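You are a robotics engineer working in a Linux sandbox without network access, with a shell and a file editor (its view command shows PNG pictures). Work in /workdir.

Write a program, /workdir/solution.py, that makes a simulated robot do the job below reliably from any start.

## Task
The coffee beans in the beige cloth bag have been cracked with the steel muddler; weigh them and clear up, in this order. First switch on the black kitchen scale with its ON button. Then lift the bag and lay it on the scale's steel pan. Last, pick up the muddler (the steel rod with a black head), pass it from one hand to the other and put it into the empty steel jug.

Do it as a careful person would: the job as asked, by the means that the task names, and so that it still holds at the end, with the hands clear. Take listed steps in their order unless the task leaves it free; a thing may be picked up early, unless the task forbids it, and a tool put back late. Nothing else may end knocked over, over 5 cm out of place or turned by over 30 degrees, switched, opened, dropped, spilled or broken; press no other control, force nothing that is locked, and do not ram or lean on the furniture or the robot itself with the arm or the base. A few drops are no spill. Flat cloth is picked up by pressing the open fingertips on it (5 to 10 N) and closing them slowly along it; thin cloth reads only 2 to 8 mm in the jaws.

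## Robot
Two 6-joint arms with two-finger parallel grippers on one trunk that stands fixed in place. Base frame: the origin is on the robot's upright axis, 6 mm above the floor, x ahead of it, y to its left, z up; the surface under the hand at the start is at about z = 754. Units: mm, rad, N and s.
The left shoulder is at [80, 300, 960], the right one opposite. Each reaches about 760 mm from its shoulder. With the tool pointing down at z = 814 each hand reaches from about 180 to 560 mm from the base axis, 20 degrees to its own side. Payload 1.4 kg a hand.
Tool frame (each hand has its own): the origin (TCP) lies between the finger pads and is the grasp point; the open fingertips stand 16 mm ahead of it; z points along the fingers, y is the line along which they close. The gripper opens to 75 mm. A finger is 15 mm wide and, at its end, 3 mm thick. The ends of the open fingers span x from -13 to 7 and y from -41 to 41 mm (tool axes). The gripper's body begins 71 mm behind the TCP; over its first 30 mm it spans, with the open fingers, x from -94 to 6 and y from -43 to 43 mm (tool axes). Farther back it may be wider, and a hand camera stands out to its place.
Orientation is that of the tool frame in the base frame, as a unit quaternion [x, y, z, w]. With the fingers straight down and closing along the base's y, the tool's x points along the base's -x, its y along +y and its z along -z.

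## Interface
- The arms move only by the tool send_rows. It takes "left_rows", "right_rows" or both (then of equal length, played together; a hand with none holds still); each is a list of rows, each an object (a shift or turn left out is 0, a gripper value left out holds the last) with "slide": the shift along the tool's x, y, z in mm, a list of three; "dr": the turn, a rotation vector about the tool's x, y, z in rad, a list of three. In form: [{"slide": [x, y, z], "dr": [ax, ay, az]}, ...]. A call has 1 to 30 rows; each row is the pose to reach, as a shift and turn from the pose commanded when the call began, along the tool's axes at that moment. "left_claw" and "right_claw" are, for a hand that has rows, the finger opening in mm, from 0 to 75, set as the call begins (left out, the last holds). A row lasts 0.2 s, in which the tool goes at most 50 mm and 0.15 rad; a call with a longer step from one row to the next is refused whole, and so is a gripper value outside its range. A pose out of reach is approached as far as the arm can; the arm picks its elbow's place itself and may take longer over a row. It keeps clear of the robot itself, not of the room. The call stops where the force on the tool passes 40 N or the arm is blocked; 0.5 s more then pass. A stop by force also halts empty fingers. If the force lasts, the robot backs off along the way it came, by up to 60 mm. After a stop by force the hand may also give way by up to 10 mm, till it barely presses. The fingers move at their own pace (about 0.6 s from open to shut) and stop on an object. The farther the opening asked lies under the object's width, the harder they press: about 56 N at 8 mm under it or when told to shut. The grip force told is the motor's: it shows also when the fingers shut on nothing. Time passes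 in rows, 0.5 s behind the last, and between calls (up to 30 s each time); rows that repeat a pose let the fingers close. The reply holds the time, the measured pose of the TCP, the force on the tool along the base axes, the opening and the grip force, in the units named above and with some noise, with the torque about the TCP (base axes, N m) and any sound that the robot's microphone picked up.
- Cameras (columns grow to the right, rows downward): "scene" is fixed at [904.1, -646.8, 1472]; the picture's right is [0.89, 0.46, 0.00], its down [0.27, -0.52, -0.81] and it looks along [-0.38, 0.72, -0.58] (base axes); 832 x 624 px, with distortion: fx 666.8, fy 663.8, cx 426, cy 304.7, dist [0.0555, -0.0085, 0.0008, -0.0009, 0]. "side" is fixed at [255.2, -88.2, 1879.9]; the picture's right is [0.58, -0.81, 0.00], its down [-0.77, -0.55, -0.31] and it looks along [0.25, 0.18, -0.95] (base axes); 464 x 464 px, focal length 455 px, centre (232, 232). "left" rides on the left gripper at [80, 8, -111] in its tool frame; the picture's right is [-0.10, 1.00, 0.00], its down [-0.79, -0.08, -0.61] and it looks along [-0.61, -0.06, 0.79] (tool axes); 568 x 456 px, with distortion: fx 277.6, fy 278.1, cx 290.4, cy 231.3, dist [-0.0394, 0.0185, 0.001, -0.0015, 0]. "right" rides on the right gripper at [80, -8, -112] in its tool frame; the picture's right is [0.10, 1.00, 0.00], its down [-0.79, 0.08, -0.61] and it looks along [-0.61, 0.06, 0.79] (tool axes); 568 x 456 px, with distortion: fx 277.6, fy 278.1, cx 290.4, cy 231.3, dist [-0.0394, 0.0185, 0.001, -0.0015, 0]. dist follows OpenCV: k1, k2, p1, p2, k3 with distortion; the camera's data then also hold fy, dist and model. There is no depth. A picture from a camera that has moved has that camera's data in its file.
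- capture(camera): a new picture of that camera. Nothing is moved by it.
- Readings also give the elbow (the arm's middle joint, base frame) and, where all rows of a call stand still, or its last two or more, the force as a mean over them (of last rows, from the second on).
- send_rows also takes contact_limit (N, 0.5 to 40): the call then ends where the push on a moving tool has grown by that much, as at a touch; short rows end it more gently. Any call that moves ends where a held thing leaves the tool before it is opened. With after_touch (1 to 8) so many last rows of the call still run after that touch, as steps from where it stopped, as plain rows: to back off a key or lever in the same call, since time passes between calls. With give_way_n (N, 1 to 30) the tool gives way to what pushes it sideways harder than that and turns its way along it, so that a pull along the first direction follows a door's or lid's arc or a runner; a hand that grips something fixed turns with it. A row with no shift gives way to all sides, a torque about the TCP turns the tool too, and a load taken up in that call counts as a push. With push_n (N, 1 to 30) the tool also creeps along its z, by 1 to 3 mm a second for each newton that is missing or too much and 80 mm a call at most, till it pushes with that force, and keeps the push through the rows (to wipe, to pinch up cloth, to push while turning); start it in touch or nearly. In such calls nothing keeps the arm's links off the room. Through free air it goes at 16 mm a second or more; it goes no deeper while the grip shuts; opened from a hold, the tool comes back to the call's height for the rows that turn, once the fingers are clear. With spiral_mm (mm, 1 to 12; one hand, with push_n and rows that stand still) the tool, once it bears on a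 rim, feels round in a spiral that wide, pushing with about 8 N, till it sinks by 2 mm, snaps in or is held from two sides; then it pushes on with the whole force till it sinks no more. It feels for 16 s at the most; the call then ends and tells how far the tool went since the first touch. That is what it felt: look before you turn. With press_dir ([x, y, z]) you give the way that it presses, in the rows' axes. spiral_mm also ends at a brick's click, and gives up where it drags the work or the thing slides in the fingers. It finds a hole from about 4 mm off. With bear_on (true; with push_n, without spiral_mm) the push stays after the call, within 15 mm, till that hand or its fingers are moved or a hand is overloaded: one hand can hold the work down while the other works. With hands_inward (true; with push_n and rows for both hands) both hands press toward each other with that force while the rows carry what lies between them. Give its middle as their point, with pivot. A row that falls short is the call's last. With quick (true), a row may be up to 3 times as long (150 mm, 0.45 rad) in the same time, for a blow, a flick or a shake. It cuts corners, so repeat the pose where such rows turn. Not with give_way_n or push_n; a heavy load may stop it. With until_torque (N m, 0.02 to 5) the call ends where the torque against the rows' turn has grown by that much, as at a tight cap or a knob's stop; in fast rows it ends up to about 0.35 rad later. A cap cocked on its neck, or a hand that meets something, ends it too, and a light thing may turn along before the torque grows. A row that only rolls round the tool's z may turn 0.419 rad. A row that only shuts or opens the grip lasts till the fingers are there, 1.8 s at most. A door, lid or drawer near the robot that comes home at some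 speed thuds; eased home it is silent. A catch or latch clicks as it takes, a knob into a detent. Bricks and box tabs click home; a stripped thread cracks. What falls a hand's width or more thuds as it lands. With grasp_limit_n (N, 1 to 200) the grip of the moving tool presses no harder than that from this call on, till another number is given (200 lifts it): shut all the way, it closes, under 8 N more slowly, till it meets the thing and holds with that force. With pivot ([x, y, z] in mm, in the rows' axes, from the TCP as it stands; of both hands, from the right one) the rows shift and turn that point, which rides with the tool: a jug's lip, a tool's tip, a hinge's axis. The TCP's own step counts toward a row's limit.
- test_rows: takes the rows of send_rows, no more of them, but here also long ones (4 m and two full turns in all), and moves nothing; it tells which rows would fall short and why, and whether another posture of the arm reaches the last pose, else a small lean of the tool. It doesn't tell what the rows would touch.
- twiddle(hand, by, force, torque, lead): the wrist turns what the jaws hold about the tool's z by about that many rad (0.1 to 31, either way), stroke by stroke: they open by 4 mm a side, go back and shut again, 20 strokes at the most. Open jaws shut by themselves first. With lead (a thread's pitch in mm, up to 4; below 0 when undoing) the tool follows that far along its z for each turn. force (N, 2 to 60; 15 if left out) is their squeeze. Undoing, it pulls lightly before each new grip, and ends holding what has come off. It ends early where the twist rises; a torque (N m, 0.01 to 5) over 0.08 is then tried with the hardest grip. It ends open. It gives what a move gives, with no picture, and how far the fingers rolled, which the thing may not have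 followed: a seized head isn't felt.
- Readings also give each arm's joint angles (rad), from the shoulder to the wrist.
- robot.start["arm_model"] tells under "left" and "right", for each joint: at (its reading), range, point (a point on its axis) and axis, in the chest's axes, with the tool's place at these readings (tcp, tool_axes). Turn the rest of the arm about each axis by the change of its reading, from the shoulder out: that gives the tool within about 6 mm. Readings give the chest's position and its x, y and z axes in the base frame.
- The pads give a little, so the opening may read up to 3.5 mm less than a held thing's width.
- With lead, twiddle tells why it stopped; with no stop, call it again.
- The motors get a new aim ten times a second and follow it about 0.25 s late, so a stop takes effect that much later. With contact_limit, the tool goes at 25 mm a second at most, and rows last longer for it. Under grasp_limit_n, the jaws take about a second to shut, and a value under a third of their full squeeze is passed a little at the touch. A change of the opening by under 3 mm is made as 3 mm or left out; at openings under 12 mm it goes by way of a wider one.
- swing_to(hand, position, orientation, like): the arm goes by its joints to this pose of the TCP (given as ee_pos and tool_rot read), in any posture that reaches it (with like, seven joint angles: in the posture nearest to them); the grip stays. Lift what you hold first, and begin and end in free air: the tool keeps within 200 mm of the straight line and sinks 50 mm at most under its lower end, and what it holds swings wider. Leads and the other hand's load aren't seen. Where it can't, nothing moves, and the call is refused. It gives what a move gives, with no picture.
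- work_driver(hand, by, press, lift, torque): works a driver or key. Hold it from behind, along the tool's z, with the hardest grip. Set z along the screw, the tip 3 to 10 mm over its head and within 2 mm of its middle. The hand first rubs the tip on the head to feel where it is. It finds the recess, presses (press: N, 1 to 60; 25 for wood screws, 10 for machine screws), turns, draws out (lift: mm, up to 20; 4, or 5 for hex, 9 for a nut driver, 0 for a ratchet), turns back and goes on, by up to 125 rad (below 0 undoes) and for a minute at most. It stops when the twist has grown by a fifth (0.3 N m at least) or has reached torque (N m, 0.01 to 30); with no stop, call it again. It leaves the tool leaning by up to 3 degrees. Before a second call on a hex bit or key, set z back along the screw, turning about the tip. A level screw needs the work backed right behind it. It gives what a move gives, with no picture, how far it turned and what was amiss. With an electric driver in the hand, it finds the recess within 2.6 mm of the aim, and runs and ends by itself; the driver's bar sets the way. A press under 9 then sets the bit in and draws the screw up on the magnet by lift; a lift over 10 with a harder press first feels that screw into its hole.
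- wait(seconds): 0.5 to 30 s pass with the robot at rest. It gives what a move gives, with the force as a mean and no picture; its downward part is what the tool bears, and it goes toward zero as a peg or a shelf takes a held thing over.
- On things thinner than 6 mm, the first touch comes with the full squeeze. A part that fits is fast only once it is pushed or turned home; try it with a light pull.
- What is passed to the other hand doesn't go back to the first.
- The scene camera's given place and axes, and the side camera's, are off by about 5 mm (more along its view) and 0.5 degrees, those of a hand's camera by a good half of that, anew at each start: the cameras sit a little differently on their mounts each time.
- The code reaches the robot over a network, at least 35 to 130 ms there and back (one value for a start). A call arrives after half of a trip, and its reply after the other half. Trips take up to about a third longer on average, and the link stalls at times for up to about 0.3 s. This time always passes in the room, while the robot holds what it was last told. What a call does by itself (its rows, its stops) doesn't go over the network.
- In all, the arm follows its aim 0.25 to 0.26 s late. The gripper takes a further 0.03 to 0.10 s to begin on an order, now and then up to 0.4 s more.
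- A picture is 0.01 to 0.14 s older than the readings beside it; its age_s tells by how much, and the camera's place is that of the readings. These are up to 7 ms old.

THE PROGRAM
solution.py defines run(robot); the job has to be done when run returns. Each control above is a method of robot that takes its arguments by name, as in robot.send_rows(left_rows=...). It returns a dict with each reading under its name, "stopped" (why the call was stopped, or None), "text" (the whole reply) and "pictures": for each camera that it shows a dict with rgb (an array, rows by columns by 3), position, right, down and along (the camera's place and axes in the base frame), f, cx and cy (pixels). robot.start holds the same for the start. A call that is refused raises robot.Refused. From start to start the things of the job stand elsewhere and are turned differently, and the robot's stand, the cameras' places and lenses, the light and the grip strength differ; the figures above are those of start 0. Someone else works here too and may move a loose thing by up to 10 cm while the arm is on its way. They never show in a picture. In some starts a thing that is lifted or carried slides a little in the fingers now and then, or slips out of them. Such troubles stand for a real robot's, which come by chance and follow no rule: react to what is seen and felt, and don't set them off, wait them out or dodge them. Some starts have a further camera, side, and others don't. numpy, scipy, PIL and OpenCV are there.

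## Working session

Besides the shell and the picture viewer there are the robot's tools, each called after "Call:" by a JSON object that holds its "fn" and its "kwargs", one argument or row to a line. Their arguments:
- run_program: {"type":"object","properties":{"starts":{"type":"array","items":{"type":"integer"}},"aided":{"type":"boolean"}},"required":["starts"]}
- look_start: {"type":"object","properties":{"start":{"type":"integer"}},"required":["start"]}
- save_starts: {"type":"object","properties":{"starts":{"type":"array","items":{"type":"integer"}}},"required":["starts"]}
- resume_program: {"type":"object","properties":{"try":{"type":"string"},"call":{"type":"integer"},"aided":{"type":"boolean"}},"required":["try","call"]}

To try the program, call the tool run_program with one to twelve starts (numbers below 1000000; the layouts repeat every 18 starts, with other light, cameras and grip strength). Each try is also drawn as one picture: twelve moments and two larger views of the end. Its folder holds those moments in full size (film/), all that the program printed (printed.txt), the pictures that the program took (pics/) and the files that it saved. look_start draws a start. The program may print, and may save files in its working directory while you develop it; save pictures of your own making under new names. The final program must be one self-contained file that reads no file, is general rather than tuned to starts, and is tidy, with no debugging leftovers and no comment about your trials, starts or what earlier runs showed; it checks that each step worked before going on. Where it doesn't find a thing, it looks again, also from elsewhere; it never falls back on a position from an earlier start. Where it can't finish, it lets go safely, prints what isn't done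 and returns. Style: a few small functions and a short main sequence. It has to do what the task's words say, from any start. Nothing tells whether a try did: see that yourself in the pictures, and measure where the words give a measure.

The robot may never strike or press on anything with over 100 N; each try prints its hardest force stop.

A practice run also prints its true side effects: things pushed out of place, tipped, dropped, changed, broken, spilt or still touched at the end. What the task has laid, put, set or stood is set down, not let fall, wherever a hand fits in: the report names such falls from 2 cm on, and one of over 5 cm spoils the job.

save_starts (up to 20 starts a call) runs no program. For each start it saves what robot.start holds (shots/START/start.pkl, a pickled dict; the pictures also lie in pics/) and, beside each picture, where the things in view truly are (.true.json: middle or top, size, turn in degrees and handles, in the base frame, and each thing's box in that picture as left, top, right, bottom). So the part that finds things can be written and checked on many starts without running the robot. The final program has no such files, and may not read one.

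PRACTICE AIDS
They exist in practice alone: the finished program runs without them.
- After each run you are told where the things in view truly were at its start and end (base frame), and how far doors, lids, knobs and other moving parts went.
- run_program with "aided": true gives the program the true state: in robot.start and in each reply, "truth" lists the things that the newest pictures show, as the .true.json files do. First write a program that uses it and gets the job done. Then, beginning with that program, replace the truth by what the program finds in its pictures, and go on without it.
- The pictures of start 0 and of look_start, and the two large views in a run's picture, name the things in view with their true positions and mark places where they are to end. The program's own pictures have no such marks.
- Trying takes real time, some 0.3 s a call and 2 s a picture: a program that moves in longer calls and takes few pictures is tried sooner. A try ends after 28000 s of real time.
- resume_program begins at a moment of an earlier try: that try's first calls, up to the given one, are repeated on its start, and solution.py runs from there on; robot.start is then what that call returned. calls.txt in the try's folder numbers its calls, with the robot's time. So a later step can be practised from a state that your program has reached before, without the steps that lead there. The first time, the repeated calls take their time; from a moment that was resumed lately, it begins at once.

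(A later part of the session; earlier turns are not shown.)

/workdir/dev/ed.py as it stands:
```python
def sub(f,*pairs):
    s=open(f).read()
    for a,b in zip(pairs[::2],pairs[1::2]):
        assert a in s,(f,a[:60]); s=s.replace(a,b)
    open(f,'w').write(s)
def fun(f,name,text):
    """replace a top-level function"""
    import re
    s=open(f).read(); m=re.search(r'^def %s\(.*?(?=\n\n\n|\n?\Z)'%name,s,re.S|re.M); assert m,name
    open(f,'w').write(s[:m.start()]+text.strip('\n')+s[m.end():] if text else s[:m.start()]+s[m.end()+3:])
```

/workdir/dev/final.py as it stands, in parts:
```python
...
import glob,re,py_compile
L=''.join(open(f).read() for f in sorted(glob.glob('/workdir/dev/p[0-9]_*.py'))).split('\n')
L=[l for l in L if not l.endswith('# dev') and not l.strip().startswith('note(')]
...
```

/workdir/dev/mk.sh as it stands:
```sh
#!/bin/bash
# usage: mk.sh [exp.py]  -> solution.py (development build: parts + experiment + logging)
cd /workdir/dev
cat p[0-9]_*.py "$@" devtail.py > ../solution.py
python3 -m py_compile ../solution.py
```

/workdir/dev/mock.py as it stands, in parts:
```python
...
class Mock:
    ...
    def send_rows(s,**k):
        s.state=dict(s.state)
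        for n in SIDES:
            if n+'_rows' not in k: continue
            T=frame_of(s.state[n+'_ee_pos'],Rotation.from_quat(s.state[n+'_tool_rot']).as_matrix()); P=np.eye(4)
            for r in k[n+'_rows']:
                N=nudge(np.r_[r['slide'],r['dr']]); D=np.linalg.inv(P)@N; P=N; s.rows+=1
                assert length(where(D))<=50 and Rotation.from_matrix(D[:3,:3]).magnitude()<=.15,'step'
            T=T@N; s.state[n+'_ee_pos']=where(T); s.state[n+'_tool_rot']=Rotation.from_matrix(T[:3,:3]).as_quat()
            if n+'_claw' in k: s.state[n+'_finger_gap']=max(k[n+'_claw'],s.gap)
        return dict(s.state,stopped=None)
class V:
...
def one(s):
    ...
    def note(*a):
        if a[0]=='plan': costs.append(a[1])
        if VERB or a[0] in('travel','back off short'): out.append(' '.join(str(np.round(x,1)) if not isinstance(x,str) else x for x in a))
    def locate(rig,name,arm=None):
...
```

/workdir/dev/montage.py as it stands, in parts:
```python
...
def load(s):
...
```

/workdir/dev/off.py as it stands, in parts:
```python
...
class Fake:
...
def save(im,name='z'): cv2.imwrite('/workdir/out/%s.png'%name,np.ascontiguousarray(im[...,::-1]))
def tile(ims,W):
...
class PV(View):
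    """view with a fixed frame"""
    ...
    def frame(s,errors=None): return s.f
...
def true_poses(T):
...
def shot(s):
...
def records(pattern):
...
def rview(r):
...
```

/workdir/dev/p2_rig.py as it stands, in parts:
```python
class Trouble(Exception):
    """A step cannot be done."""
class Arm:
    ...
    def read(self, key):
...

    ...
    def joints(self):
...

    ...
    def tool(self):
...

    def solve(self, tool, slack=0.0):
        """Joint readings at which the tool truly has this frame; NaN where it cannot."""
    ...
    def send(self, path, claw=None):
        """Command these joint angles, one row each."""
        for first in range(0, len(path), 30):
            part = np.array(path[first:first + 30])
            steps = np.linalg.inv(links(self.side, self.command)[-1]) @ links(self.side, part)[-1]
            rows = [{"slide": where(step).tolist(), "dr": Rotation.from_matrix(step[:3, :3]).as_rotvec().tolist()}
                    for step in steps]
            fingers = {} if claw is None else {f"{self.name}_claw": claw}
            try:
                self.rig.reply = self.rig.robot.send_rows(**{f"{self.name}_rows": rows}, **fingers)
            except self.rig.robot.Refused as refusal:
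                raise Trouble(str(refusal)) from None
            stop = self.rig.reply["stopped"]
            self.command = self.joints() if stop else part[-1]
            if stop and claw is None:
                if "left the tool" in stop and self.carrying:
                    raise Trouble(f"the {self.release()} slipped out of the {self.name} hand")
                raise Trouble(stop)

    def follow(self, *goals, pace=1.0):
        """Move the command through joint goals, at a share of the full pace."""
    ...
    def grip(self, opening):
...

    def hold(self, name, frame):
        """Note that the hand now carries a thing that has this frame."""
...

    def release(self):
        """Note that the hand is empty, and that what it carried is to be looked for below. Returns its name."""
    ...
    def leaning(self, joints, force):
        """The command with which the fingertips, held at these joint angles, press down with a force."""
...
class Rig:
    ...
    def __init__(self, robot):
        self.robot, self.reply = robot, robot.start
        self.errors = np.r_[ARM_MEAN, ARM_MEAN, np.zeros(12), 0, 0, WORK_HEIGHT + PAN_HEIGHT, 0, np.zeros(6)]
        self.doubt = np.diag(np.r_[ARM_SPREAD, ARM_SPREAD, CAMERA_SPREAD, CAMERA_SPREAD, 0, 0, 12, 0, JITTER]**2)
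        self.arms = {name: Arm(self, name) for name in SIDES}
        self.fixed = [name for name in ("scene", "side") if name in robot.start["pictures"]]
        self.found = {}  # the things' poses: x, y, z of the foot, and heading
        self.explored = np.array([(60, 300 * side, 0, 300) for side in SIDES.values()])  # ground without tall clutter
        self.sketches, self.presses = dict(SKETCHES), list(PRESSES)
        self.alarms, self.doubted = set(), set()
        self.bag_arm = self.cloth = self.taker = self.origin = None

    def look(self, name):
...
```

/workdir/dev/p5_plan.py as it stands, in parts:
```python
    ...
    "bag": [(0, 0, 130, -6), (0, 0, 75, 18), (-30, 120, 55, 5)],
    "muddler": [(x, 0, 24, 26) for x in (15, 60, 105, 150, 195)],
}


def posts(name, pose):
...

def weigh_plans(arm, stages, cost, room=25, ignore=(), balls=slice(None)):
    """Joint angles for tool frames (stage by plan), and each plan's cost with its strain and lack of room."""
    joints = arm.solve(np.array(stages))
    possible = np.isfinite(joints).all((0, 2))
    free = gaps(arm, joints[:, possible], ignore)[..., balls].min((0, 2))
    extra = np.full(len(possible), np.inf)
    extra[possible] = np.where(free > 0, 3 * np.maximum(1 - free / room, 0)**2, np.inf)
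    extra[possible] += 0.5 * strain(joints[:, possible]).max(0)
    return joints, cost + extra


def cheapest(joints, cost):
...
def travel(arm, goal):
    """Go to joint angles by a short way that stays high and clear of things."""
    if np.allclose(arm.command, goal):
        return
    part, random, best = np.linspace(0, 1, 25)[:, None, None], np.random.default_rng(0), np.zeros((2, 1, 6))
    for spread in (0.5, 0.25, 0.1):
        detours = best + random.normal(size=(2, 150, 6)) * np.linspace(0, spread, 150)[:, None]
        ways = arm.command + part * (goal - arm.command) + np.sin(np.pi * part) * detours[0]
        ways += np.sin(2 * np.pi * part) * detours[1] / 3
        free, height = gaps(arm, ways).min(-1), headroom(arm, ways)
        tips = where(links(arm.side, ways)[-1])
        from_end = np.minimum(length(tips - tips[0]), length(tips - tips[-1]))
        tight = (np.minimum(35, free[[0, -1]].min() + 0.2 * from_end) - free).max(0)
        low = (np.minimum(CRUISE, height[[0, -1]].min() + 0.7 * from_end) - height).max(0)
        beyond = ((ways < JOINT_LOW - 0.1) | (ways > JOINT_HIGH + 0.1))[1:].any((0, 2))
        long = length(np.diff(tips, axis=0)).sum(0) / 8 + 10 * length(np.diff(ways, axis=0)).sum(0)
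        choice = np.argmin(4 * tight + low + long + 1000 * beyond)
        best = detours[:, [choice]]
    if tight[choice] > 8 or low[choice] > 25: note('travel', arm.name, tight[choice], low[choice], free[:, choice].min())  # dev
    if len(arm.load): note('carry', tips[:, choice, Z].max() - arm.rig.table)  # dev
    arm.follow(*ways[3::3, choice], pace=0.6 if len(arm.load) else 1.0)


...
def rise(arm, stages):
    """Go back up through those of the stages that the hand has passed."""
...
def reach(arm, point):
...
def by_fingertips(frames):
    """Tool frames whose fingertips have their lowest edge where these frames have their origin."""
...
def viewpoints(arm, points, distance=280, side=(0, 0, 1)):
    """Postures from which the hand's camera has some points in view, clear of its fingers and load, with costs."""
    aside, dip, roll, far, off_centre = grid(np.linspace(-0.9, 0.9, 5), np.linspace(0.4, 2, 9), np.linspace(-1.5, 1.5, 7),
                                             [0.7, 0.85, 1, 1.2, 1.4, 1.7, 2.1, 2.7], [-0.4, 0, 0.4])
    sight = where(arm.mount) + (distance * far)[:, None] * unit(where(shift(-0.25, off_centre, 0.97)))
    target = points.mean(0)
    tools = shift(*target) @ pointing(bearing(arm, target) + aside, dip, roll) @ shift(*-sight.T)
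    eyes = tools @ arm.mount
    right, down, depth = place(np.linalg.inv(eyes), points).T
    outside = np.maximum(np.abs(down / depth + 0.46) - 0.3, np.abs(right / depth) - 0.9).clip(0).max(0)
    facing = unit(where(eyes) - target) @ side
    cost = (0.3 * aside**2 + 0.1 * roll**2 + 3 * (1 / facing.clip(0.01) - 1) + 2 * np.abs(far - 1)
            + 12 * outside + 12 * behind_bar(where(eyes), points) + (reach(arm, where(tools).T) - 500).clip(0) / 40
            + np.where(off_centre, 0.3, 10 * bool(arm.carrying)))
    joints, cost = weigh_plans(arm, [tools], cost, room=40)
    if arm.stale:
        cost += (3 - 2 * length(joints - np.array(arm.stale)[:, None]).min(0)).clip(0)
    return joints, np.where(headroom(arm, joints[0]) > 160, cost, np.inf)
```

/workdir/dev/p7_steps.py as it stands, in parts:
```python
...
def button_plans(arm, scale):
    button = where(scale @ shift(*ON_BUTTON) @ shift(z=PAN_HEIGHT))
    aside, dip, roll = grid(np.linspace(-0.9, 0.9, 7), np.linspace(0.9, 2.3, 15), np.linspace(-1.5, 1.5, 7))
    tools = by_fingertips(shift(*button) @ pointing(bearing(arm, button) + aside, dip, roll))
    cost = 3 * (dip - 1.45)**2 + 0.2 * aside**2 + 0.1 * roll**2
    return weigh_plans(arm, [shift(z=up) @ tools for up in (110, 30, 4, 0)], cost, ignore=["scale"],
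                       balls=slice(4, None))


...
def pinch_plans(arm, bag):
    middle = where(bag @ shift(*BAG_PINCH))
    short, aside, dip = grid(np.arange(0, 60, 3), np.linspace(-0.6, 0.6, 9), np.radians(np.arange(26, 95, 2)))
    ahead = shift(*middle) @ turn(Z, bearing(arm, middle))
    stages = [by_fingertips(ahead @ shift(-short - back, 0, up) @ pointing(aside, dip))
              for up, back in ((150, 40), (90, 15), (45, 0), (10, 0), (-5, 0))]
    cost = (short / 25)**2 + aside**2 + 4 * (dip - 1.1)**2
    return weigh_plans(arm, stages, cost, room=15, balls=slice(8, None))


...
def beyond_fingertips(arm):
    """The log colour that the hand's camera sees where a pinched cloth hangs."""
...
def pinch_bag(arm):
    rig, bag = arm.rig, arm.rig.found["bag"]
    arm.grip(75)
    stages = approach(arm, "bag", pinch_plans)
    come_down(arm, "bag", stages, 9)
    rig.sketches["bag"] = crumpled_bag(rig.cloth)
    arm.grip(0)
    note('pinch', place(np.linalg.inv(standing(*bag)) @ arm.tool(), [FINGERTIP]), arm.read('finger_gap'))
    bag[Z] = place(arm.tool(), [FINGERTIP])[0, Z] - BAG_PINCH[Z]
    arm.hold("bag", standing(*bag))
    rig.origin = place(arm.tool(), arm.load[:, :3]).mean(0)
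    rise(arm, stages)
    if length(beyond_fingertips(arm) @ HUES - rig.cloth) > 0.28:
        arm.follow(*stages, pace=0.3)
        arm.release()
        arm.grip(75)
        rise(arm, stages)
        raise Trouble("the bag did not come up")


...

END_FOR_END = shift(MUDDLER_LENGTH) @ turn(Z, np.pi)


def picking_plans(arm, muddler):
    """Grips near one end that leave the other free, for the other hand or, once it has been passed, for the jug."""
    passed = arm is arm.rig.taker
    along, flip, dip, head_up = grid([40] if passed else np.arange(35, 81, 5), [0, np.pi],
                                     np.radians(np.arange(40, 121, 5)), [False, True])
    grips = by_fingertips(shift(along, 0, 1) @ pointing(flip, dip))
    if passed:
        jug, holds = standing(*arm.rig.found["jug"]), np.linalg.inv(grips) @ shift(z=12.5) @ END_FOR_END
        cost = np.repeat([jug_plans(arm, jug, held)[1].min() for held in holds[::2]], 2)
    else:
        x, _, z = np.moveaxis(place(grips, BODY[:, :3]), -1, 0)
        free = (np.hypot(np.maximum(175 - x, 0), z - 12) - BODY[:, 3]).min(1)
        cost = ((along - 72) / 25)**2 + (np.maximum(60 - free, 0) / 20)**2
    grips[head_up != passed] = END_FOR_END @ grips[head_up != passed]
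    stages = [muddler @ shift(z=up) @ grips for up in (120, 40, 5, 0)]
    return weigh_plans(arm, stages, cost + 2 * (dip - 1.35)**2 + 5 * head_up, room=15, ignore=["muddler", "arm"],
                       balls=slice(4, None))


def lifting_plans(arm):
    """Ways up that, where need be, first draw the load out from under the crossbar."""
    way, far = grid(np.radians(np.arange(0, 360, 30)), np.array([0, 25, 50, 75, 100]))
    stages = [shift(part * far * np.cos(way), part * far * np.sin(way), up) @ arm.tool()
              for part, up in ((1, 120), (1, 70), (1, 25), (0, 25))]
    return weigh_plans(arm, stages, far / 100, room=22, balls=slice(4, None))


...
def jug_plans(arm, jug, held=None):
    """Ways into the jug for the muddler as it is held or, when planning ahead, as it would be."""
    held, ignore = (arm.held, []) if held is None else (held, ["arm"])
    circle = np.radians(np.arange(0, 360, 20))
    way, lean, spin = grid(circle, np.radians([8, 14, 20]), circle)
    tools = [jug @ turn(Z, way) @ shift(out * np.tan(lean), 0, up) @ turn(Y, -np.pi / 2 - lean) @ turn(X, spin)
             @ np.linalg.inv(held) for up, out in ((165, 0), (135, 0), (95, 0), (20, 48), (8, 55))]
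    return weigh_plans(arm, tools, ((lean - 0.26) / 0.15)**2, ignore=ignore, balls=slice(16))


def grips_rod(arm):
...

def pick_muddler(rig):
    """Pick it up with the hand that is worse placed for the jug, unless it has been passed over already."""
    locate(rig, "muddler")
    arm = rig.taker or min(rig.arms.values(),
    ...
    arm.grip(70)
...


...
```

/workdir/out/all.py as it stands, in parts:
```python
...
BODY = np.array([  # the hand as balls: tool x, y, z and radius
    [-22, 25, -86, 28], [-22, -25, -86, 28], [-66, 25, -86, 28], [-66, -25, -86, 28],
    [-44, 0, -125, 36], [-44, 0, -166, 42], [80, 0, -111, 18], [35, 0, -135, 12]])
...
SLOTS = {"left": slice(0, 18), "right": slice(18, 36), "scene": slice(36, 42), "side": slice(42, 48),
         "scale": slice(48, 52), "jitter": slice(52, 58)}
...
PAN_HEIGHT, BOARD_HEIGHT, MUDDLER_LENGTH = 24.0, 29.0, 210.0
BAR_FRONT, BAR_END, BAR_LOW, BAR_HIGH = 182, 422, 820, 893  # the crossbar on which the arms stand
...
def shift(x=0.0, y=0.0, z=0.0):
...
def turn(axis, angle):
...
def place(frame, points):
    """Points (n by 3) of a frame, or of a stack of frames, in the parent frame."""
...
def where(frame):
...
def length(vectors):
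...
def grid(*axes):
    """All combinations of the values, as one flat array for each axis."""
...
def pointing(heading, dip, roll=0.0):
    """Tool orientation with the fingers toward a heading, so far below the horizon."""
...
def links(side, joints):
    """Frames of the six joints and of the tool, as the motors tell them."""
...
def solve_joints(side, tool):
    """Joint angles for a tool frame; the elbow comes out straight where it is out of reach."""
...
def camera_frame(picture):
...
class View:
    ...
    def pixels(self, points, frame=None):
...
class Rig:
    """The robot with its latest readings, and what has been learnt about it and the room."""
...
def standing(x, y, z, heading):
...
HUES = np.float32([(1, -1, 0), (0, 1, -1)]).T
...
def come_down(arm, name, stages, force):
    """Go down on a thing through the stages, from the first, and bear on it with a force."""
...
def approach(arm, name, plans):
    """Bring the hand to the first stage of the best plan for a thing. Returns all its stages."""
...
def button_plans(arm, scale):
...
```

View /workdir/out/z.png

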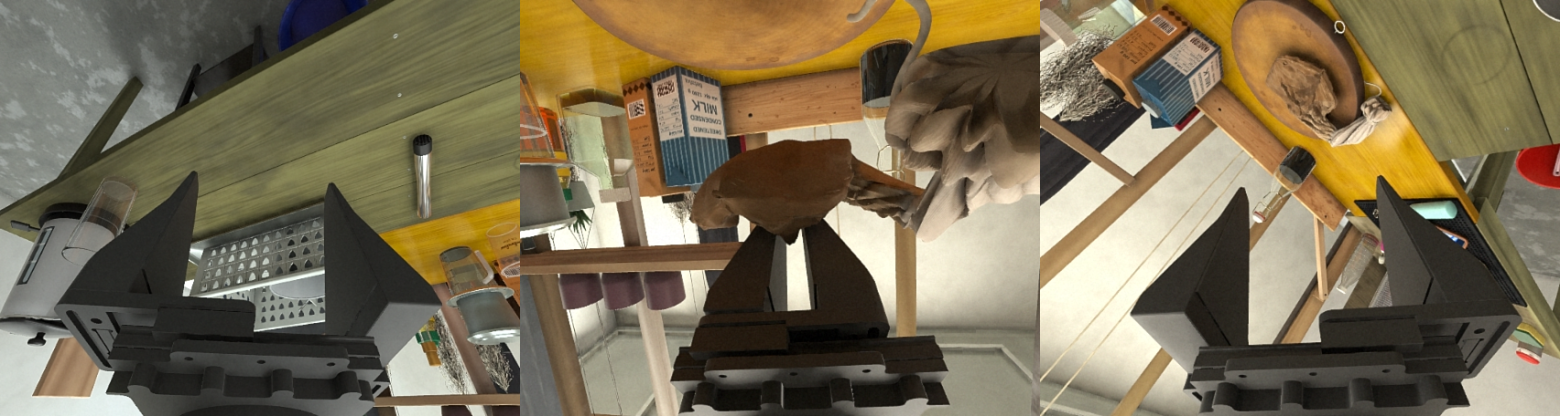

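```bash
cd /workdir/dev && cp -r /workdir/dev /tmp/dev_bak6 && cat > /tmp/e.py <<'E'
import sys; sys.path.insert(0,'/workdir/dev')
from ed import *
sub('p2_rig.py','''            self.command = self.joints() if stop else part[-1]
            if stop and claw is None:
''','''            if not stop and claw is None and "out of reach" in self.rig.reply["text"]:
                way = np.linspace([self.command, *part[:-1]], part, 10).reshape(-1, 6)
                self.command = way[length(way - self.joints()).argmin()]
                self.rig.margin += 4
                raise Trouble(f"the {self.name} arm fell short")
            self.command = self.joints() if stop else part[-1]
            if stop and claw is None:
''',
'''        self.alarms, self.doubted = set(), set()
''','''        self.alarms, self.doubted = set(), set()
        self.margin = 8  # mm that the robot insists on between a hand and its body
''')
fun('p5_plan.py','gaps','''
def gaps(arm, joints, ignore=(), touching=slice(0)):
    """Room (mm) between the arm and the nearest thing known to be there; some of its balls may touch the work."""
    rig, other = arm.rig, arm.rig.other(arm)
    centres, radii = arm.balls(joints)
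    x, y, z = np.moveaxis(centres, -1, 0)

    def off(cylinders):
        return [np.maximum(np.hypot(x - at_x, y - at_y) - radius, z - top) for at_x, at_y, top, radius in cylinders]

    things = [post for name, pose in rig.found.items() if name not in ignore for post in posts(name, pose)]
    room = np.min([z - rig.table, *off(things)], 0)
    room[..., touching] = np.inf
    bar = np.max([x - BAR_FRONT, z - BAR_HIGH, BAR_LOW + rig.margin - z, np.abs(y) - BAR_END], 0)
    room = np.minimum(room, np.min([bar, *off(TRUNK)], 0) - rig.margin)
    if "arm" not in ignore:
        for centre, radius in zip(*other.balls(other.command)):
            room = np.minimum(room, length(centres - centre) - radius)
    return (room - radii).min(-1)
''')
sub('p5_plan.py','''    "muddler": [(x, 0, 24, 26) for x in (15, 60, 105, 150, 195)],
}
''','''    "muddler": [(x, 0, 24, 26) for x in (15, 60, 105, 150, 195)],
}
TRUNK = [(60, 300, 1020, 60), (60, -300, 1020, 60), (-30, 0, 2000, 45)]  # the shoulders and the mast: x, y, top, radius
''','room=25, ignore=(), balls=slice(None)):','room=25, ignore=(), touching=slice(0)):',
'gaps(arm, joints[:, possible], ignore)[..., balls].min((0, 2))','gaps(arm, joints[:, possible], ignore, touching).min(0)',
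'gaps(arm, ways).min(-1)','gaps(arm, ways)',
'''    aside, dip, roll, far, off_centre = grid(np.linspace(-0.9, 0.9, 5), np.linspace(0.4, 2, 9), np.linspace(-1.5, 1.5, 7),
                                             [0.7, 0.85, 1, 1.2, 1.4, 1.7, 2.1, 2.7], [-0.4, 0, 0.4])
''','''    aside, dip, roll, far, off_centre = grid(
        np.linspace(-0.9, 0.9, 5), np.linspace(0.4, 2, 9), np.linspace(-1.5, 1.5, 7),
        [0.7, 0.85, 1, 1.2, 1.4, 1.7, 2.1, 2.7], [-0.4, 0, 0.4])
''')
sub('p7_steps.py','''cost, ignore=["scale"],
                       balls=slice(4, None))''','''cost, ignore=["scale"],
                       touching=slice(4))''','balls=slice(8, None)','touching=slice(8)','room=22, balls=slice(4, None)','room=22, touching=slice(4)',
'balls=slice(16)','touching=slice(16, -4)',
'''    if length(beyond_fingertips(arm) @ HUES - rig.cloth) > 0.28:''','''    if arm.read("finger_gap") < 0.5 and length(beyond_fingertips(arm) @ HUES - rig.cloth) > 0.28:''')
fun('p7_steps.py','picking_plans','''
def rod_grips(places):
    """Grips from above on the lying muddler: how far from its head, at what dip, and the tool's frame in its own."""
    along, flip, dip = grid(places, [0, np.pi], np.radians(np.arange(40, 121, 5)))
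    return along, dip, by_fingertips(shift(along, 0, 1) @ pointing(flip, dip))


def weigh_grips(arm, tools, cost):
    return weigh_plans(arm, [shift(z=up) @ tools for up in (120, 40, 5, 0)], cost, room=15, ignore=["muddler", "arm"],
                       touching=slice(4))


def picking_plans(arm, muddler):
    """Grips near one end that leave the other free, for the other hand or, once it has been passed, for the jug."""
    passed = arm is arm.rig.taker
    along, dip, grips = rod_grips([150, 170] if passed else np.arange(35, 81, 5))
    if passed:
        jug, holds = standing(*arm.rig.found["jug"]), np.linalg.inv(grips) @ shift(z=12.5)
        cost = np.array([jug_plans(arm, jug, held)[1].min() for held in holds])
    else:
        x, _, z = np.moveaxis(place(grips, BODY[:, :3]), -1, 0)
        free = (np.hypot(np.maximum(175 - x, 0), z - 12) - BODY[:, 3]).min(1)
        cost = ((along - 72) / 25)**2 + (np.maximum(60 - free, 0) / 20)**2
    return weigh_grips(arm, muddler @ grips, cost + 2 * (dip - 1.35)**2)


def drawing_plans(arm, muddler, way):
    """Grips that are good both where the muddler lies and so far on along its length."""
    along, dip, grips = rod_grips(np.arange(45, 166, 10))
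    cost = weigh_grips(arm, muddler @ shift(way) @ grips, ((along - 105) / 50)**2 + 2 * (dip - 1.45)**2)[1]
    return weigh_grips(arm, muddler @ grips, cost)
''')
fun('p7_steps.py','pick_muddler','''
def grasp_muddler(arm, plans):
    arm.grip(65)
    stages = approach(arm, "muddler", plans)
    come_down(arm, "muddler", stages, 1)
    arm.grip(0)
    if not grips_rod(arm):
        arm.grip(65)
        rise(arm, stages)
        raise Trouble("the muddler is not between the fingers")
    arm.hold("muddler", standing(*arm.rig.found["muddler"]) @ shift(z=12.5))
    arm.rig.origin = place(arm.tool(), arm.load[:, :3]).mean(0)
    note('pick', arm.held[:3], arm.read('finger_gap'))


def draw_muddler(arm, way):
    """Carry the muddler a little way along its length, just clear of the table, and lay it down again."""
    grasp_muddler(arm, lambda arm, muddler: drawing_plans(arm, muddler, way))
    moves = shift(way * np.array([0, 1, 1, 1, 1]), 0, [15, 15, 0, 40, 120])
    stages = arm.solve(arm.tool() @ arm.held @ moves @ np.linalg.inv(arm.held), slack=0.1)
    if np.isfinite(stages).all():
        arm.follow(*stages[:3], arm.leaning(stages[2], 2), pace=0.2)
        arm.release()
        arm.grip(65)
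        arm.follow(*stages[3:], pace=0.3)


def pick_muddler(rig):
    """Pick it up with the hand that is worse placed for the jug, unless it has been passed over already."""
    locate(rig, "muddler")
    arm = rig.taker or min(rig.arms.values(),
                           key=lambda arm: reach(arm, rig.found["muddler"]) - reach(arm, rig.found["jug"]))
    locate(rig, "jug", rig.taker or rig.other(arm))
    while not arm.carrying:
        locate(rig, "muddler", arm)
        muddler = standing(*rig.found["muddler"])
        costs = {way: picking_plans(arm, muddler @ shift(way))[1].min() + abs(way) / 35 for way in (0, -70, 70)}
        note('ways', *costs.values())
        way = min(costs, key=costs.get)
        if way:
            draw_muddler(arm, way)
        else:
            grasp_muddler(arm, picking_plans)
    arm.follow(*cheapest(*lifting_plans(arm))[::-1], pace=0.3)
    return arm
''')
sub('p7_steps.py','''END_FOR_END = shift(MUDDLER_LENGTH) @ turn(Z, np.pi)


''','')
sub('mock.py',"dict(s.state,stopped=None)","dict(s.state,stopped=None,text='')","in('travel','back off short')","in('travel','back off short','ways')")
E
python3 /tmp/e.py && grep -n END_FOR p*.py; time OMP_NUM_THREADS=1 python3 mock.py 0 18
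```

```text
 0 12s rows 976 costs [1.1 0.1 1.1 3.2 2.3 0.  1.4 1.1 0.7 1.1 0.1 0.  0.2 0.5 0.2 1.3 1.3] ways 0.1 2.0 2.2; !! view d290 face26 el28; !! view d294 face68 el6; !! Done.
 1 12s rows 1018 costs [1.7 0.1 1.7 3.  1.6 0.  1.7 1.1 0.6 1.1 0.  0.  0.2 0.2 0.2 1.3 1.3] ways 0.0 2.0 2.1; !! view d290 face26 el23; !! view d288 face79 el11; !! Done.
 2 6s rows 477 costs [3.4 1.  3.4 1.8 0.2 inf inf inf inf inf inf inf inf inf] !! weigh_bag: out of reach; !! weigh_bag: out of reach; !! weigh_bag: out of reach; !! weigh_bag: out of reach; !! weigh_bag: out of reach; !! weigh_bag: out of reach; !! weigh_bag: out of reach; !! set_down: out of reach; !! set_down: out of reach; !! Not done: lay the bag on the pan; pass the muddler over and put it into the jug
 3 12s rows 1018 costs [1.1 0.1 1.1 2.5 0.7 0.5 1.6 1.  0.7 1.  0.  0.  0.2 0.2 0.2 1.3 1.3] ways 0.0 2.0 2.1; !! view d290 face26 el30; !! view d298 face73 el11; !! Done.
 4 12s rows 1030 costs [1.1 0.1 1.1 3.3 2.6 0.  1.3 1.  0.7 1.  0.  0.  0.3 0.3 0.3 1.4 1.4] ways 0.0 2.0 2.1; !! view d290 face26 el30; !! view d277 face72 el18; !! Done.
 5 12s rows 1094 costs [1.1 0.1 1.1 3.1 1.9 1.6 1.6 1.  0.7 1.  0.  0.  0.2 0.3 0.2 1.3 1.3] ways 0.0 2.0 2.1; !! view d290 face26 el30; !! view d298 face74 el17; !! Done.
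 6 13s rows 1013 costs [1.9 0.1 1.9 2.4 0.6 0.8 1.9 1.3 0.8 1.3 1.  0.9 0.3 0.3 0.1 0.2 0.1 1.5 1.5] ways 6.7 inf 2.3; ways 0.3 8.2 2.0; !! view d278 face38 el38; !! view d299 face75 el11; !! Done.
 7 12s rows 970 costs [1.1 0.1 1.1 3.4 2.8 0.  1.6 1.  0.6 1.  0.  0.  0.2 0.3 0.2 1.3 1.3] ways 0.0 2.0 2.1; !! view d289 face26 el30; !! view d283 face67 el18; !! Done.
 8 5s rows 351 costs [2.1 inf 2.1 inf 2.1 inf 2.1 inf 2.1 inf 2.1 inf 2.1 inf] !! switch_on: out of reach; !! switch_on: out of reach; !! switch_on: out of reach; !! switch_on: out of reach; !! switch_on: out of reach; !! switch_on: out of reach; !! switch_on: out of reach; !! Not done: switch the scale on; lay the bag on the pan; pass the muddler over and put it into the jug
 9 12s rows 967 costs [1.6 0.1 1.6 2.5 0.6 3.6 1.7 0.9 1.2 0.9 1.4 1.  0.  0.4 0.  1.7 1.7] ways 1.4 inf 2.0; !! view d264 face49 el34; !! view d283 face68 el18; !! Done.
10 12s rows 962 costs [1.3 0.1 1.3 3.  1.3 0.3 1.4 1.1 0.7 1.1 0.  0.  0.3 0.4 0.3 1.4 1.4] ways 0.0 2.0 2.1; !! view d290 face26 el30; !! view d286 face68 el17; !! Done.
11 13s rows 1068 costs [1.3 0.1 1.3 2.7 0.9 0.5 1.7 0.9 0.8 0.9 0.4 0.9 0.1 0.6 0.1 0.3 0.1 1.4 1.4] ways 2.6 inf 2.0; ways 0.1 4.7 2.0; !! view d278 face38 el40; !! view d290 face69 el17; !! Done.
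12 12s rows 923 costs [1.4 0.  1.4 3.1 1.6 0.  1.5 1.  0.7 1.  0.  0.  0.2 0.7 0.2 1.2 1.2] ways 0.0 2.0 2.1; !! view d290 face26 el30; !! view d301 face73 el6; !! Done.
13 11s rows 998 costs [1.1 0.1 1.1 3.1 1.6 0.  1.6 1.1 0.7 1.1 0.1 0.1 0.  2.  0.  1.4 1.4] ways 0.1 2.1 2.3; !! view d278 face38 el18; !! view d431 face67 el-2; !! Done.
14 12s rows 951 costs [1.1 0.  1.1 3.1 1.4 0.  1.4 1.1 0.7 1.1 0.1 0.  0.3 0.4 0.3 1.3 1.3] ways 0.1 2.0 2.2; !! view d290 face26 el28; !! view d287 face80 el6; !! Done.
15 11s rows 923 costs [1.2 0.  1.2 3.4 2.5 0.1 1.6 0.9 1.  0.9 0.3 0.4 0.2 0.4 0.2 1.5 1.5] ways 0.3 8.6 2.0; !! view d278 face38 el22; !! view d283 face69 el11; !! Done.
16 11s rows 979 costs [1.7 0.1 1.7 2.5 0.8 0.4 1.9 0.9 2.5 0.9 0.2 0.2 0.  0.3 0.  2.5 2.5] ways 0.2 6.1 2.0; !! view d246 face62 el24; !! view d279 face71 el11; !! Done.
17 11s rows 999 costs [1.1 0.1 1.1 3.2 2.3 0.  1.4 1.4 0.7 1.4 0.1 0.  0.  0.8 0.  1.5 1.5] ways 0.1 2.1 2.4; !! view d278 face38 el31; !! view d336 face66 el21; !! Done.
real	1m51.762s
user	3m23.487s
sys	0m5.017s
```

```bash
cd /workdir/dev && cat > h5.py <<'E'
from off import *
# least room to bar / trunk that the controller accepted, per ball, told frames
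m={}
for f in sorted(glob.glob('/workdir/runs/02[0-3]_start*/log.pkl')):
    s=int(f.split('/')[-2][9:])
    if s%18 not in (6,2,8,9,11): continue
    log,rec=pickle.load(open(f,'rb')); rig=Rig(Fake(log[0][2])); B=[];Tk=[]
    for i,(k,a,d) in enumerate(log):
        if k=='send_rows':
            if 'out of reach' in d['text']: break
            nm='left' if 'left_rows' in a else 'right'
            rig.reply=d; arm=rig.arms[nm]; arm.frames=lambda j,e=None: links(arm.side,j)
            c,r=arm.balls(arm.joints(),d[nm+'_finger_gap']+.01); x,y,z=c.T
            dd=np.array([x-BAR_FRONT,z-BAR_HIGH,BAR_LOW-z,abs(y)-BAR_END]); B.append(length(dd.clip(0).T)-r)
            Tk.append(np.min([np.maximum(np.hypot(x-a,y-b)-q,z-t) for a,b,t,q in TRUNK],0)-r)
    print(f.split('/')[-2],s%18,np.min(B,0)[:16].round().astype(int),np.min(Tk).round())
for s in (8,26):
  d,T=shot(s); P=true_poses(T); rig=Rig(Fake(d)); rig.errors[SLOTS['scale']]=P['scale']+[0,0,24,0]; rig.margin=-5
  for n,p in P.items(): rig.found[n]=p.copy()
  rig.reply=dict(d,left_finger_gap=.01,right_finger_gap=.01); print(P['scale'],T['power button'])
  for arm in rig.arms.values():
    j,c=button_plans(arm,standing(*P['scale']))
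    for k in np.argsort(c)[:5]:
        if np.isfinite(c[k]):
            cc,r=arm.balls(j[:,k]); x,y,z=np.moveaxis(cc,-1,0); dd=np.array([x-BAR_FRONT,z-BAR_HIGH,BAR_LOW-z,abs(y)-BAR_END])
            print(arm.name,c[k].round(2),np.unravel_index(k,(7,15,7)),(dd.max(0)-r).min(0)[:16].round())
E
OMP_NUM_THREADS=1 python3 h5.py | sed 's/np.int64//g'
```

```text
020_start38 2 [33 26 30 18 26  7 37  5 10 15 20 16 40 54 27 52] 35.0
020_start42 6 [ 62  62  69  77  80  97 106 103 114 130 137 135 157 181 104 155] 44.0
020_start44 8 [-4 -4  7  7 21 20 55 53 40 37 79 73 65 71 26 35] -13.0
020_start45 9 [43 52 50 61 54 69 64 80 27 74 39 87 50 61  3 26] 41.0
020_start47 11 [53 69 62 75 57 72 72 87 30 75 48 93 52 61 16 42] 36.0
021_start38 2 [32 27 32 15 26  3 37  1 11 12 21 13 40 55 21 52] 39.0
021_start56 2 [ 99  93 114  98 136 107 162 129 170 141 193 163 182 201 158 182] 46.0
021_start60 6 [ 44  66  53  77  67  89  81 106 106 124 115 138 147 174 108 155] 43.0
021_start62 8 [-3 -4  6  6 17 16 52 51 33 30 73 70 60 69 13 29] -8.0
021_start63 9 [ 42  59  48  72  54  78  75  86  44  82  68 109  62  59   9  28] 37.0
021_start65 11 [63 72 70 77 56 71 71 85 28 73 47 92 51 60 15 40] 32.0
022_start56 2 [34 27 32 18 26  9 37  7 10 18 20 19 39 54 20 51] 34.0
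022_start60 6 [35 55 42 70 28 78 23 76 29 79 24 71 49 60 18 35] 42.0
023_start56 2 [33 23 30 11 26  0 36 -1  9 11 19 15 39 54 20 51] 33.0
023_start60 6 [  3  56  14  64  35  81  55  85  40  82  55 101  62  65  18  34] 42.0
023_start78 6 [  3  55  14  64  35  77  57  77  39  84  54 101  63  68  21  38] 43.0
023_start80 8 [-4 -4  6  5 17 16 51 50 32 28 73 69 58 67 13 25] -3.0
[301.   368.   765.     0.72] {'name': 'power button', 'centre': [188.0, 334.0, 782.0], 'handles': [[188.0, 334.0, 783.0]], 'moves': 'slides', 'axis': [0.0, 0.0, -1.0], 'now': -0.0, 'shut_open': [0.0, 1.0]}
left 2.77 ((3), (8), (4)) [-1. -2.  3.  2.  8.  4. 42. 39. 15.  3. 58. 46. 27. 26.  8. 33.]
left 2.77 ((5), (8), (5)) [-1. -2.  3.  2.  6.  4. 41. 39. 10.  3. 53. 46. 23. 27.  5. 32.]
left 2.89 ((1), (8), (3)) [-1. -3.  3.  1.  8.  2. 41. 36. 17. -0. 58. 41. 25. 24. 10. 34.]
left 3.05 ((4), (9), (5)) [-0. -2.  6.  2. 12.  6. 45. 38. 25.  4. 64. 43. 34. 36.  7. 31.]
left 3.06 ((1), (9), (1)) [-2.  0.  2.  6.  4. 13. 33. 43.  0. 29. 34. 64. 32. 35.  7. 31.]
[301.   368.   765.     0.72] {'name': 'power button', 'centre': [188.0, 334.0, 782.0], 'handles': [[188.0, 334.0, 783.0]], 'moves': 'slides', 'axis': [0.0, 0.0, -1.0], 'now': -0.0, 'shut_open': [0.0, 1.0], 'box': [249, 193, 256, 200]}
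left 2.77 ((3), (8), (4)) [-1. -2.  3.  2.  8.  4. 42. 39. 15.  3. 58. 46. 27. 26.  8. 33.]
left 2.77 ((5), (8), (5)) [-1. -2.  3.  2.  6.  4. 41. 39. 10.  3. 53. 46. 23. 27.  5. 32.]
left 2.89 ((1), (8), (3)) [-1. -3.  3.  1.  8.  2. 41. 36. 17. -0. 58. 41. 25. 24. 10. 34.]
left 3.05 ((4), (9), (5)) [-0. -2.  6.  2. 12.  6. 45. 38. 25.  4. 64. 43. 34. 36.  7. 31.]
left 3.06 ((1), (9), (1)) [-2.  0.  2.  6.  4. 13. 33. 43.  0. 29. 34. 64. 32. 35.  7. 31.]
```

```bash
cd /workdir/dev && cat > h6.py <<'E'
from off import *
from scipy.optimize import least_squares
R={r['call']:r for r in records('023_start60')}
a,b=rview(R[157]),rview(R[175]); k=568/520
d,T=shot(6); pic=d['pictures']['scene']; sc=PV(pic,camera_frame(pic))
obs=[(a,np.array([297,172])*k),(b,np.array([269,245])*k),(sc,np.array([521,184]))]
f=least_squares(lambda p:np.concatenate([v.pixels(p[None])[0]-u for v,u in obs]),[180,-420,890]); print(f.x,f.fun)
f=least_squares(lambda p:np.concatenate([v.pixels(p[None])[0]-u for v,u in obs[:2]]),[180,-420,890]); print(f.x,f.fun)
ims=[]
for c in (139,142,157):
    v=rview(R[c]); im=v.picture['rgb'].copy()
    for z in (820,893):
        for seg in ([(182,y,z) for y in range(-422,-200,10)],[(x,-422,z) for x in range(182,0,-10)]):
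            cv2.polylines(im,[v.pixels(seg).astype(np.int32)],False,(0,255,0) if z>850 else (255,0,0),1)
    ims.append(im)
save(tile(ims,3))
E
OMP_NUM_THREADS=1 python3 h6.py
```

```text
[ 164.54 -433.56  851.21] [ 0.25  0.85  0.13 -0.53  1.69  0.35]
[ 163.4  -433.21  854.47] [ 0.21  0.09 -0.3  -0.13]
```

View /workdir/out/z.png

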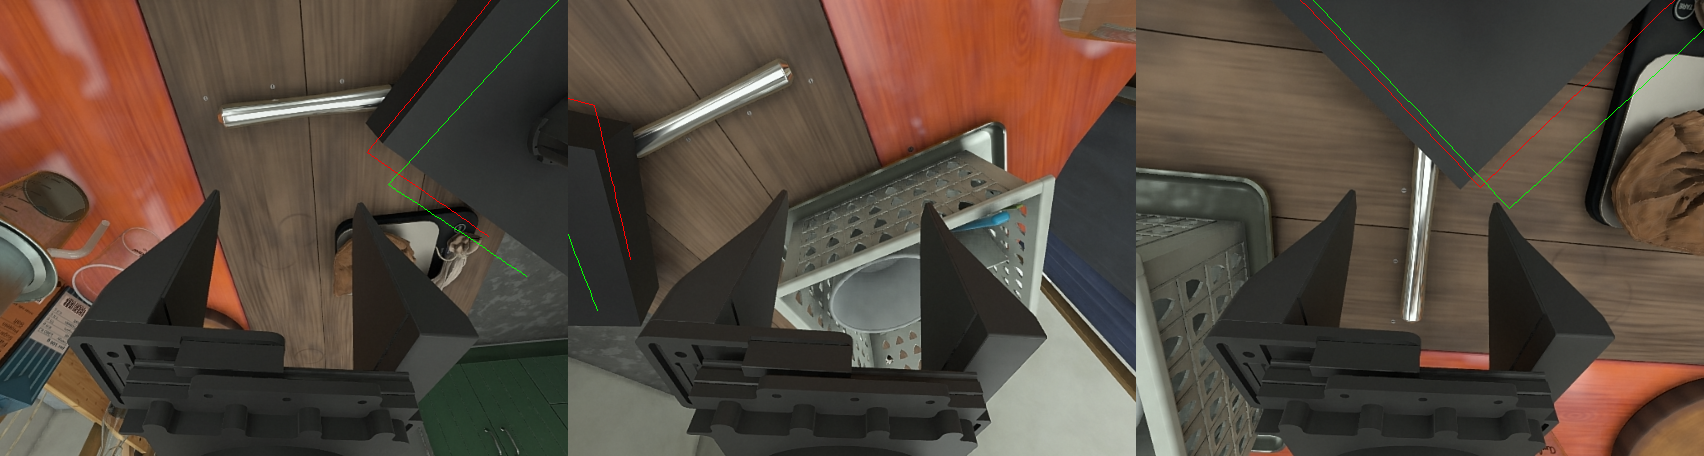

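```bash
cd /workdir/dev && cat > h6.py <<'E'
from off import *
from scipy.optimize import least_squares
R={r['call']:r for r in records('023_start60')}
a,b=rview(R[139]),rview(R[142])
obs=[(a,np.array([366,127])),(b,np.array([63,123]))]
f=least_squares(lambda p:np.concatenate([v.pixels(p[None])[0]-u for v,u in obs[:2]]),[180,-420,890]); print(f.x,f.fun)
ims=[]
V=[a,b]+[rview([r for r in records(p) if r['tag']=='measure' and r['name']==n][-1]) for p,n in(('023_start56','muddler'),('023_start80','scale'),('023_start70','muddler'),('022_start55','scale'))]
for v in V:
    im=np.uint8(255*(v.picture['rgb']/255)**.6)
    for z in (823,853):
      for s in (1,-1):
        for seg in ([(165,y*s,z) for y in range(-435,0,10)],[(x,-435*s,z) for x in range(165,0,-10)]):
            seg=np.array(seg); seg=seg[place(np.linalg.inv(v.frame()),seg)[:,2]>60]
            for p in v.pixels(seg).astype(np.int32): cv2.circle(im,tuple(map(int,p)),1,(0,255,0) if z>850 else (255,0,0),-1)
    ims.append(cv2.resize(im,(520,416)))
save(tile(ims,3))
E
OMP_NUM_THREADS=1 python3 h6.py
```

```text
[ 163.91 -435.58  799.46] [-1.73 -1.52 -1.57  0.11]
```

View /workdir/out/z.png

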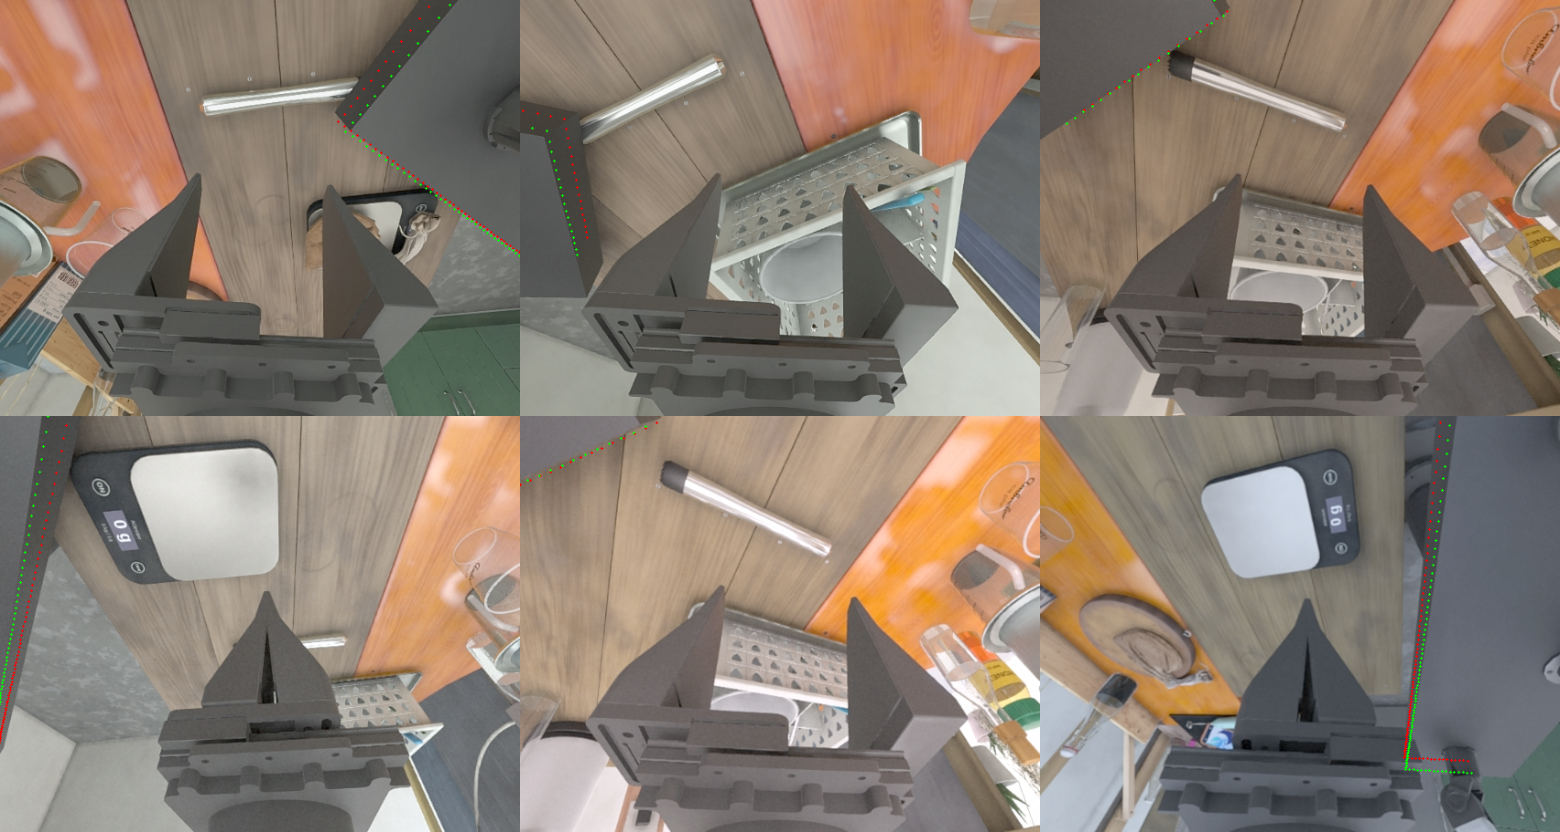

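```bash
cd /workdir/dev
cat > x9.py <<'E'


def run(robot):
    import re
    rig = Rig(robot); arm = rig.arms['left']
    def row(T):
        s = np.linalg.inv(links(1, arm.command)[-1]) @ T
        return {"slide": where(s).tolist(), "dr": Rotation.from_matrix(s[:3, :3]).as_rotvec().tolist()}
    def probe(tag, A, d):
        B = shift(*d) @ A
        t = robot.test_rows(left_rows=[row(shift(z=60) @ A), row(A), row(B)])['text']
        m = re.search(r'row 3.*?short by ([\d.]+)', t)
        if not m: print(tag, t[:150]); return
        T = shift(*(np.array(d) * (1 - float(m.group(1)) / length(d)))) @ A
        f = arm.frames; arm.frames = lambda j, e=None: links(1, j); c, r = arm.balls(solve_joints(1, T), arm.read('finger_gap') + .01); arm.frames = f
        x, y, z = c.T; dd = np.array([x - 165, z - 853, 793 - z, abs(y) - 435]); e = length(dd.clip(0).T) - r; ch = dd.max(0) - r
        print(tag, where(T).round(), 'eucl', e.min().round(), e.argmin(), 'cheb', ch.min().round(), ch.argmin(), 'base', (np.hypot(x - 60, y - 300) - r)[:16].min().round(), 'body' in t)
    arm.grip(0)
    for dip, roll in ((1.7, 0), (1.8, 0), (1.9, 0), (1.7, .5), (1.7, 1), (1.57, 1.5), (1.7, -1)):
        for z in (850, 800):
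            probe('x %.1f %.1f' % (dip, roll), shift(260, 334, z) @ pointing(.26, dip, roll), [-100, 0, 0])
    probe('top', shift(150, 420, 930) @ pointing(.9, 1.9), [0, 0, -80])
    probe('end', shift(60, 540, 850) @ pointing(1.57, 1.9), [0, -100, 0])
    arm.grip(72)
    probe('open', shift(280, 334, 850) @ pointing(.2, 1.6, 1.7), [-100, 0, 0])
    probe('open', shift(280, 334, 800) @ pointing(.2, 1.6, 1.7), [-100, 0, 0])
    probe('cam', shift(400, 334, 790) @ pointing(.2, 1, 0), [-200, 0, 0])
E
./mk.sh x9.py
```

```text
(no output)
```

Call:
{"fn": "run_program", "kwargs": {
  "starts": [8],
  "aided": true
}}

```text
start 8: the program ran to its end; ended at 4 s after 21 calls; force stops 0; side effects: none; picture: runs/024_start8/film.png
truly, at the start (base frame, mm): power button middle [188.0, 334.0, 782.0], slid to -0.0 (shut 0.0, open 1.0); cloth bag middle [408.0, 799.0, 795.0]; scale pan top [301.0, 368.0, 789.0], turned -49.0 degrees; steel muddler middle [530.0, 250.0, 777.0], turned -49.0 degrees; steel milk jug middle [78.0, 577.0, 820.0], turned -143.0 degrees; kitchen scale middle [278.0, 349.0, 777.0], turned -49.0 degrees; tare button middle [251.0, 261.0, 782.0], slid to -0.0 (shut 0.0, open 1.0); tall glass middle [681.0, -282.0, 840.0], turned -49.0 degrees; clear plastic cup middle [627.0, 559.0, 814.0], turned -29.0 degrees; filter plate middle [747.0, 540.0, 887.0], turned -49.0 degrees; measuring jug middle [729.0, 533.0, 824.0], turned -159.0 degrees; coffee drip filter middle [747.0, 540.0, 930.0], turned -49.0 degrees; filter lid middle [747.0, 540.0, 987.0], turned -49.0 degrees; grey plastic tub middle [786.0, 112.0, 826.0], turned -49.0 degrees
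truly, at the end (base frame, mm): power button middle [188.0, 334.0, 782.0], slid to -0.0 (shut 0.0, open 1.0); cloth bag middle [408.0, 799.0, 795.0]; scale pan top [301.0, 368.0, 789.0], turned -49.0 degrees; steel muddler middle [530.0, 250.0, 777.0], turned -49.0 degrees; steel milk jug middle [78.0, 577.0, 820.0], turned -143.0 degrees; kitchen scale middle [278.0, 349.0, 777.0], turned -49.0 degrees; tare button middle [251.0, 261.0, 782.0], slid to -0.0 (shut 0.0, open 1.0); tall glass middle [681.0, -282.0, 840.0], turned -49.0 degrees; clear plastic cup middle [627.0, 559.0, 814.0], turned -29.0 degrees; filter plate middle [747.0, 540.0, 887.0], turned -49.0 degrees; measuring jug middle [729.0, 533.0, 824.0], turned -159.0 degrees; coffee drip filter middle [747.0, 540.0, 930.0], turned -49.0 degrees; filter lid middle [747.0, 540.0, 987.0], turned -49.0 degrees; grey plastic tub middle [786.0, 112.0, 826.0], turned -49.0 degrees
truly, parts that move: power button slides from 0 (shut) to 1 (open) mm: -0 at the start, -0 to -0 on the way, -0 at the end; tare button slides from 0 (shut) to 1 (open) mm: -0 at the start, -0 to -0 on the way, -0 at the end
x 1.7 0.0 [208. 334. 850.] eucl 35.0 0 cheb 35.0 0 base 69.0 True
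x 1.7 0.0 [204. 334. 800.] eucl 31.0 0 cheb 31.0 0 base 65.0 True
x 1.8 0.0 [196. 334. 850.] eucl 23.0 0 cheb 23.0 0 base 70.0 True
x 1.8 0.0 [192. 334. 800.] eucl 19.0 0 cheb 19.0 0 base 66.0 True
x 1.9 0.0 [183. 334. 850.] eucl 9.0 0 cheb 9.0 0 base 70.0 True
x 1.9 0.0 [178. 334. 800.] eucl 4.0 0 cheb 4.0 0 base 65.0 True
x 1.7 0.5 [174. 334. 850.] eucl 1.0 1 cheb 1.0 1 base 58.0 True
x 1.7 0.5 [172. 334. 800.] eucl -0.0 1 cheb -1.0 1 base 57.0 True
x 1.7 1.0 [173. 334. 850.] eucl -0.0 1 cheb -0.0 1 base 95.0 True
x 1.7 1.0 [178. 334. 800.] eucl 5.0 1 cheb 5.0 1 base 99.0 True
x 1.6 1.5 [173. 334. 850.] eucl -1.0 3 cheb -3.0 3 base 69.0 True
x 1.6 1.5 [189. 334. 800.] eucl 2.0 5 cheb 2.0 5 base 85.0 True
x 1.7 -1.0 [171. 334. 850.] eucl -3.0 0 cheb -3.0 2 base 90.0 True
x 1.7 -1.0 [182. 334. 800.] eucl 0.0 4 cheb 0.0 4 base 100.0 True
top left hand would fall short: row 1, 3 (row 1: joint 4 at its end (1 is at the shoulder); short by 20.0 mm and 0.07 rad; no clear posture reaches the la
end [ 60. 447. 850.] eucl 3.0 1 cheb 3.0 1 base 89.0 True
open [207. 334. 850.] eucl -2.0 1 cheb -2.0 1 base 88.0 True
open [224. 334. 800.] eucl -2.0 5 cheb -2.0 5 base 104.0 True
cam [315. 334. 790.] eucl 7.0 14 cheb 7.0 14 base 113.0 True
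```

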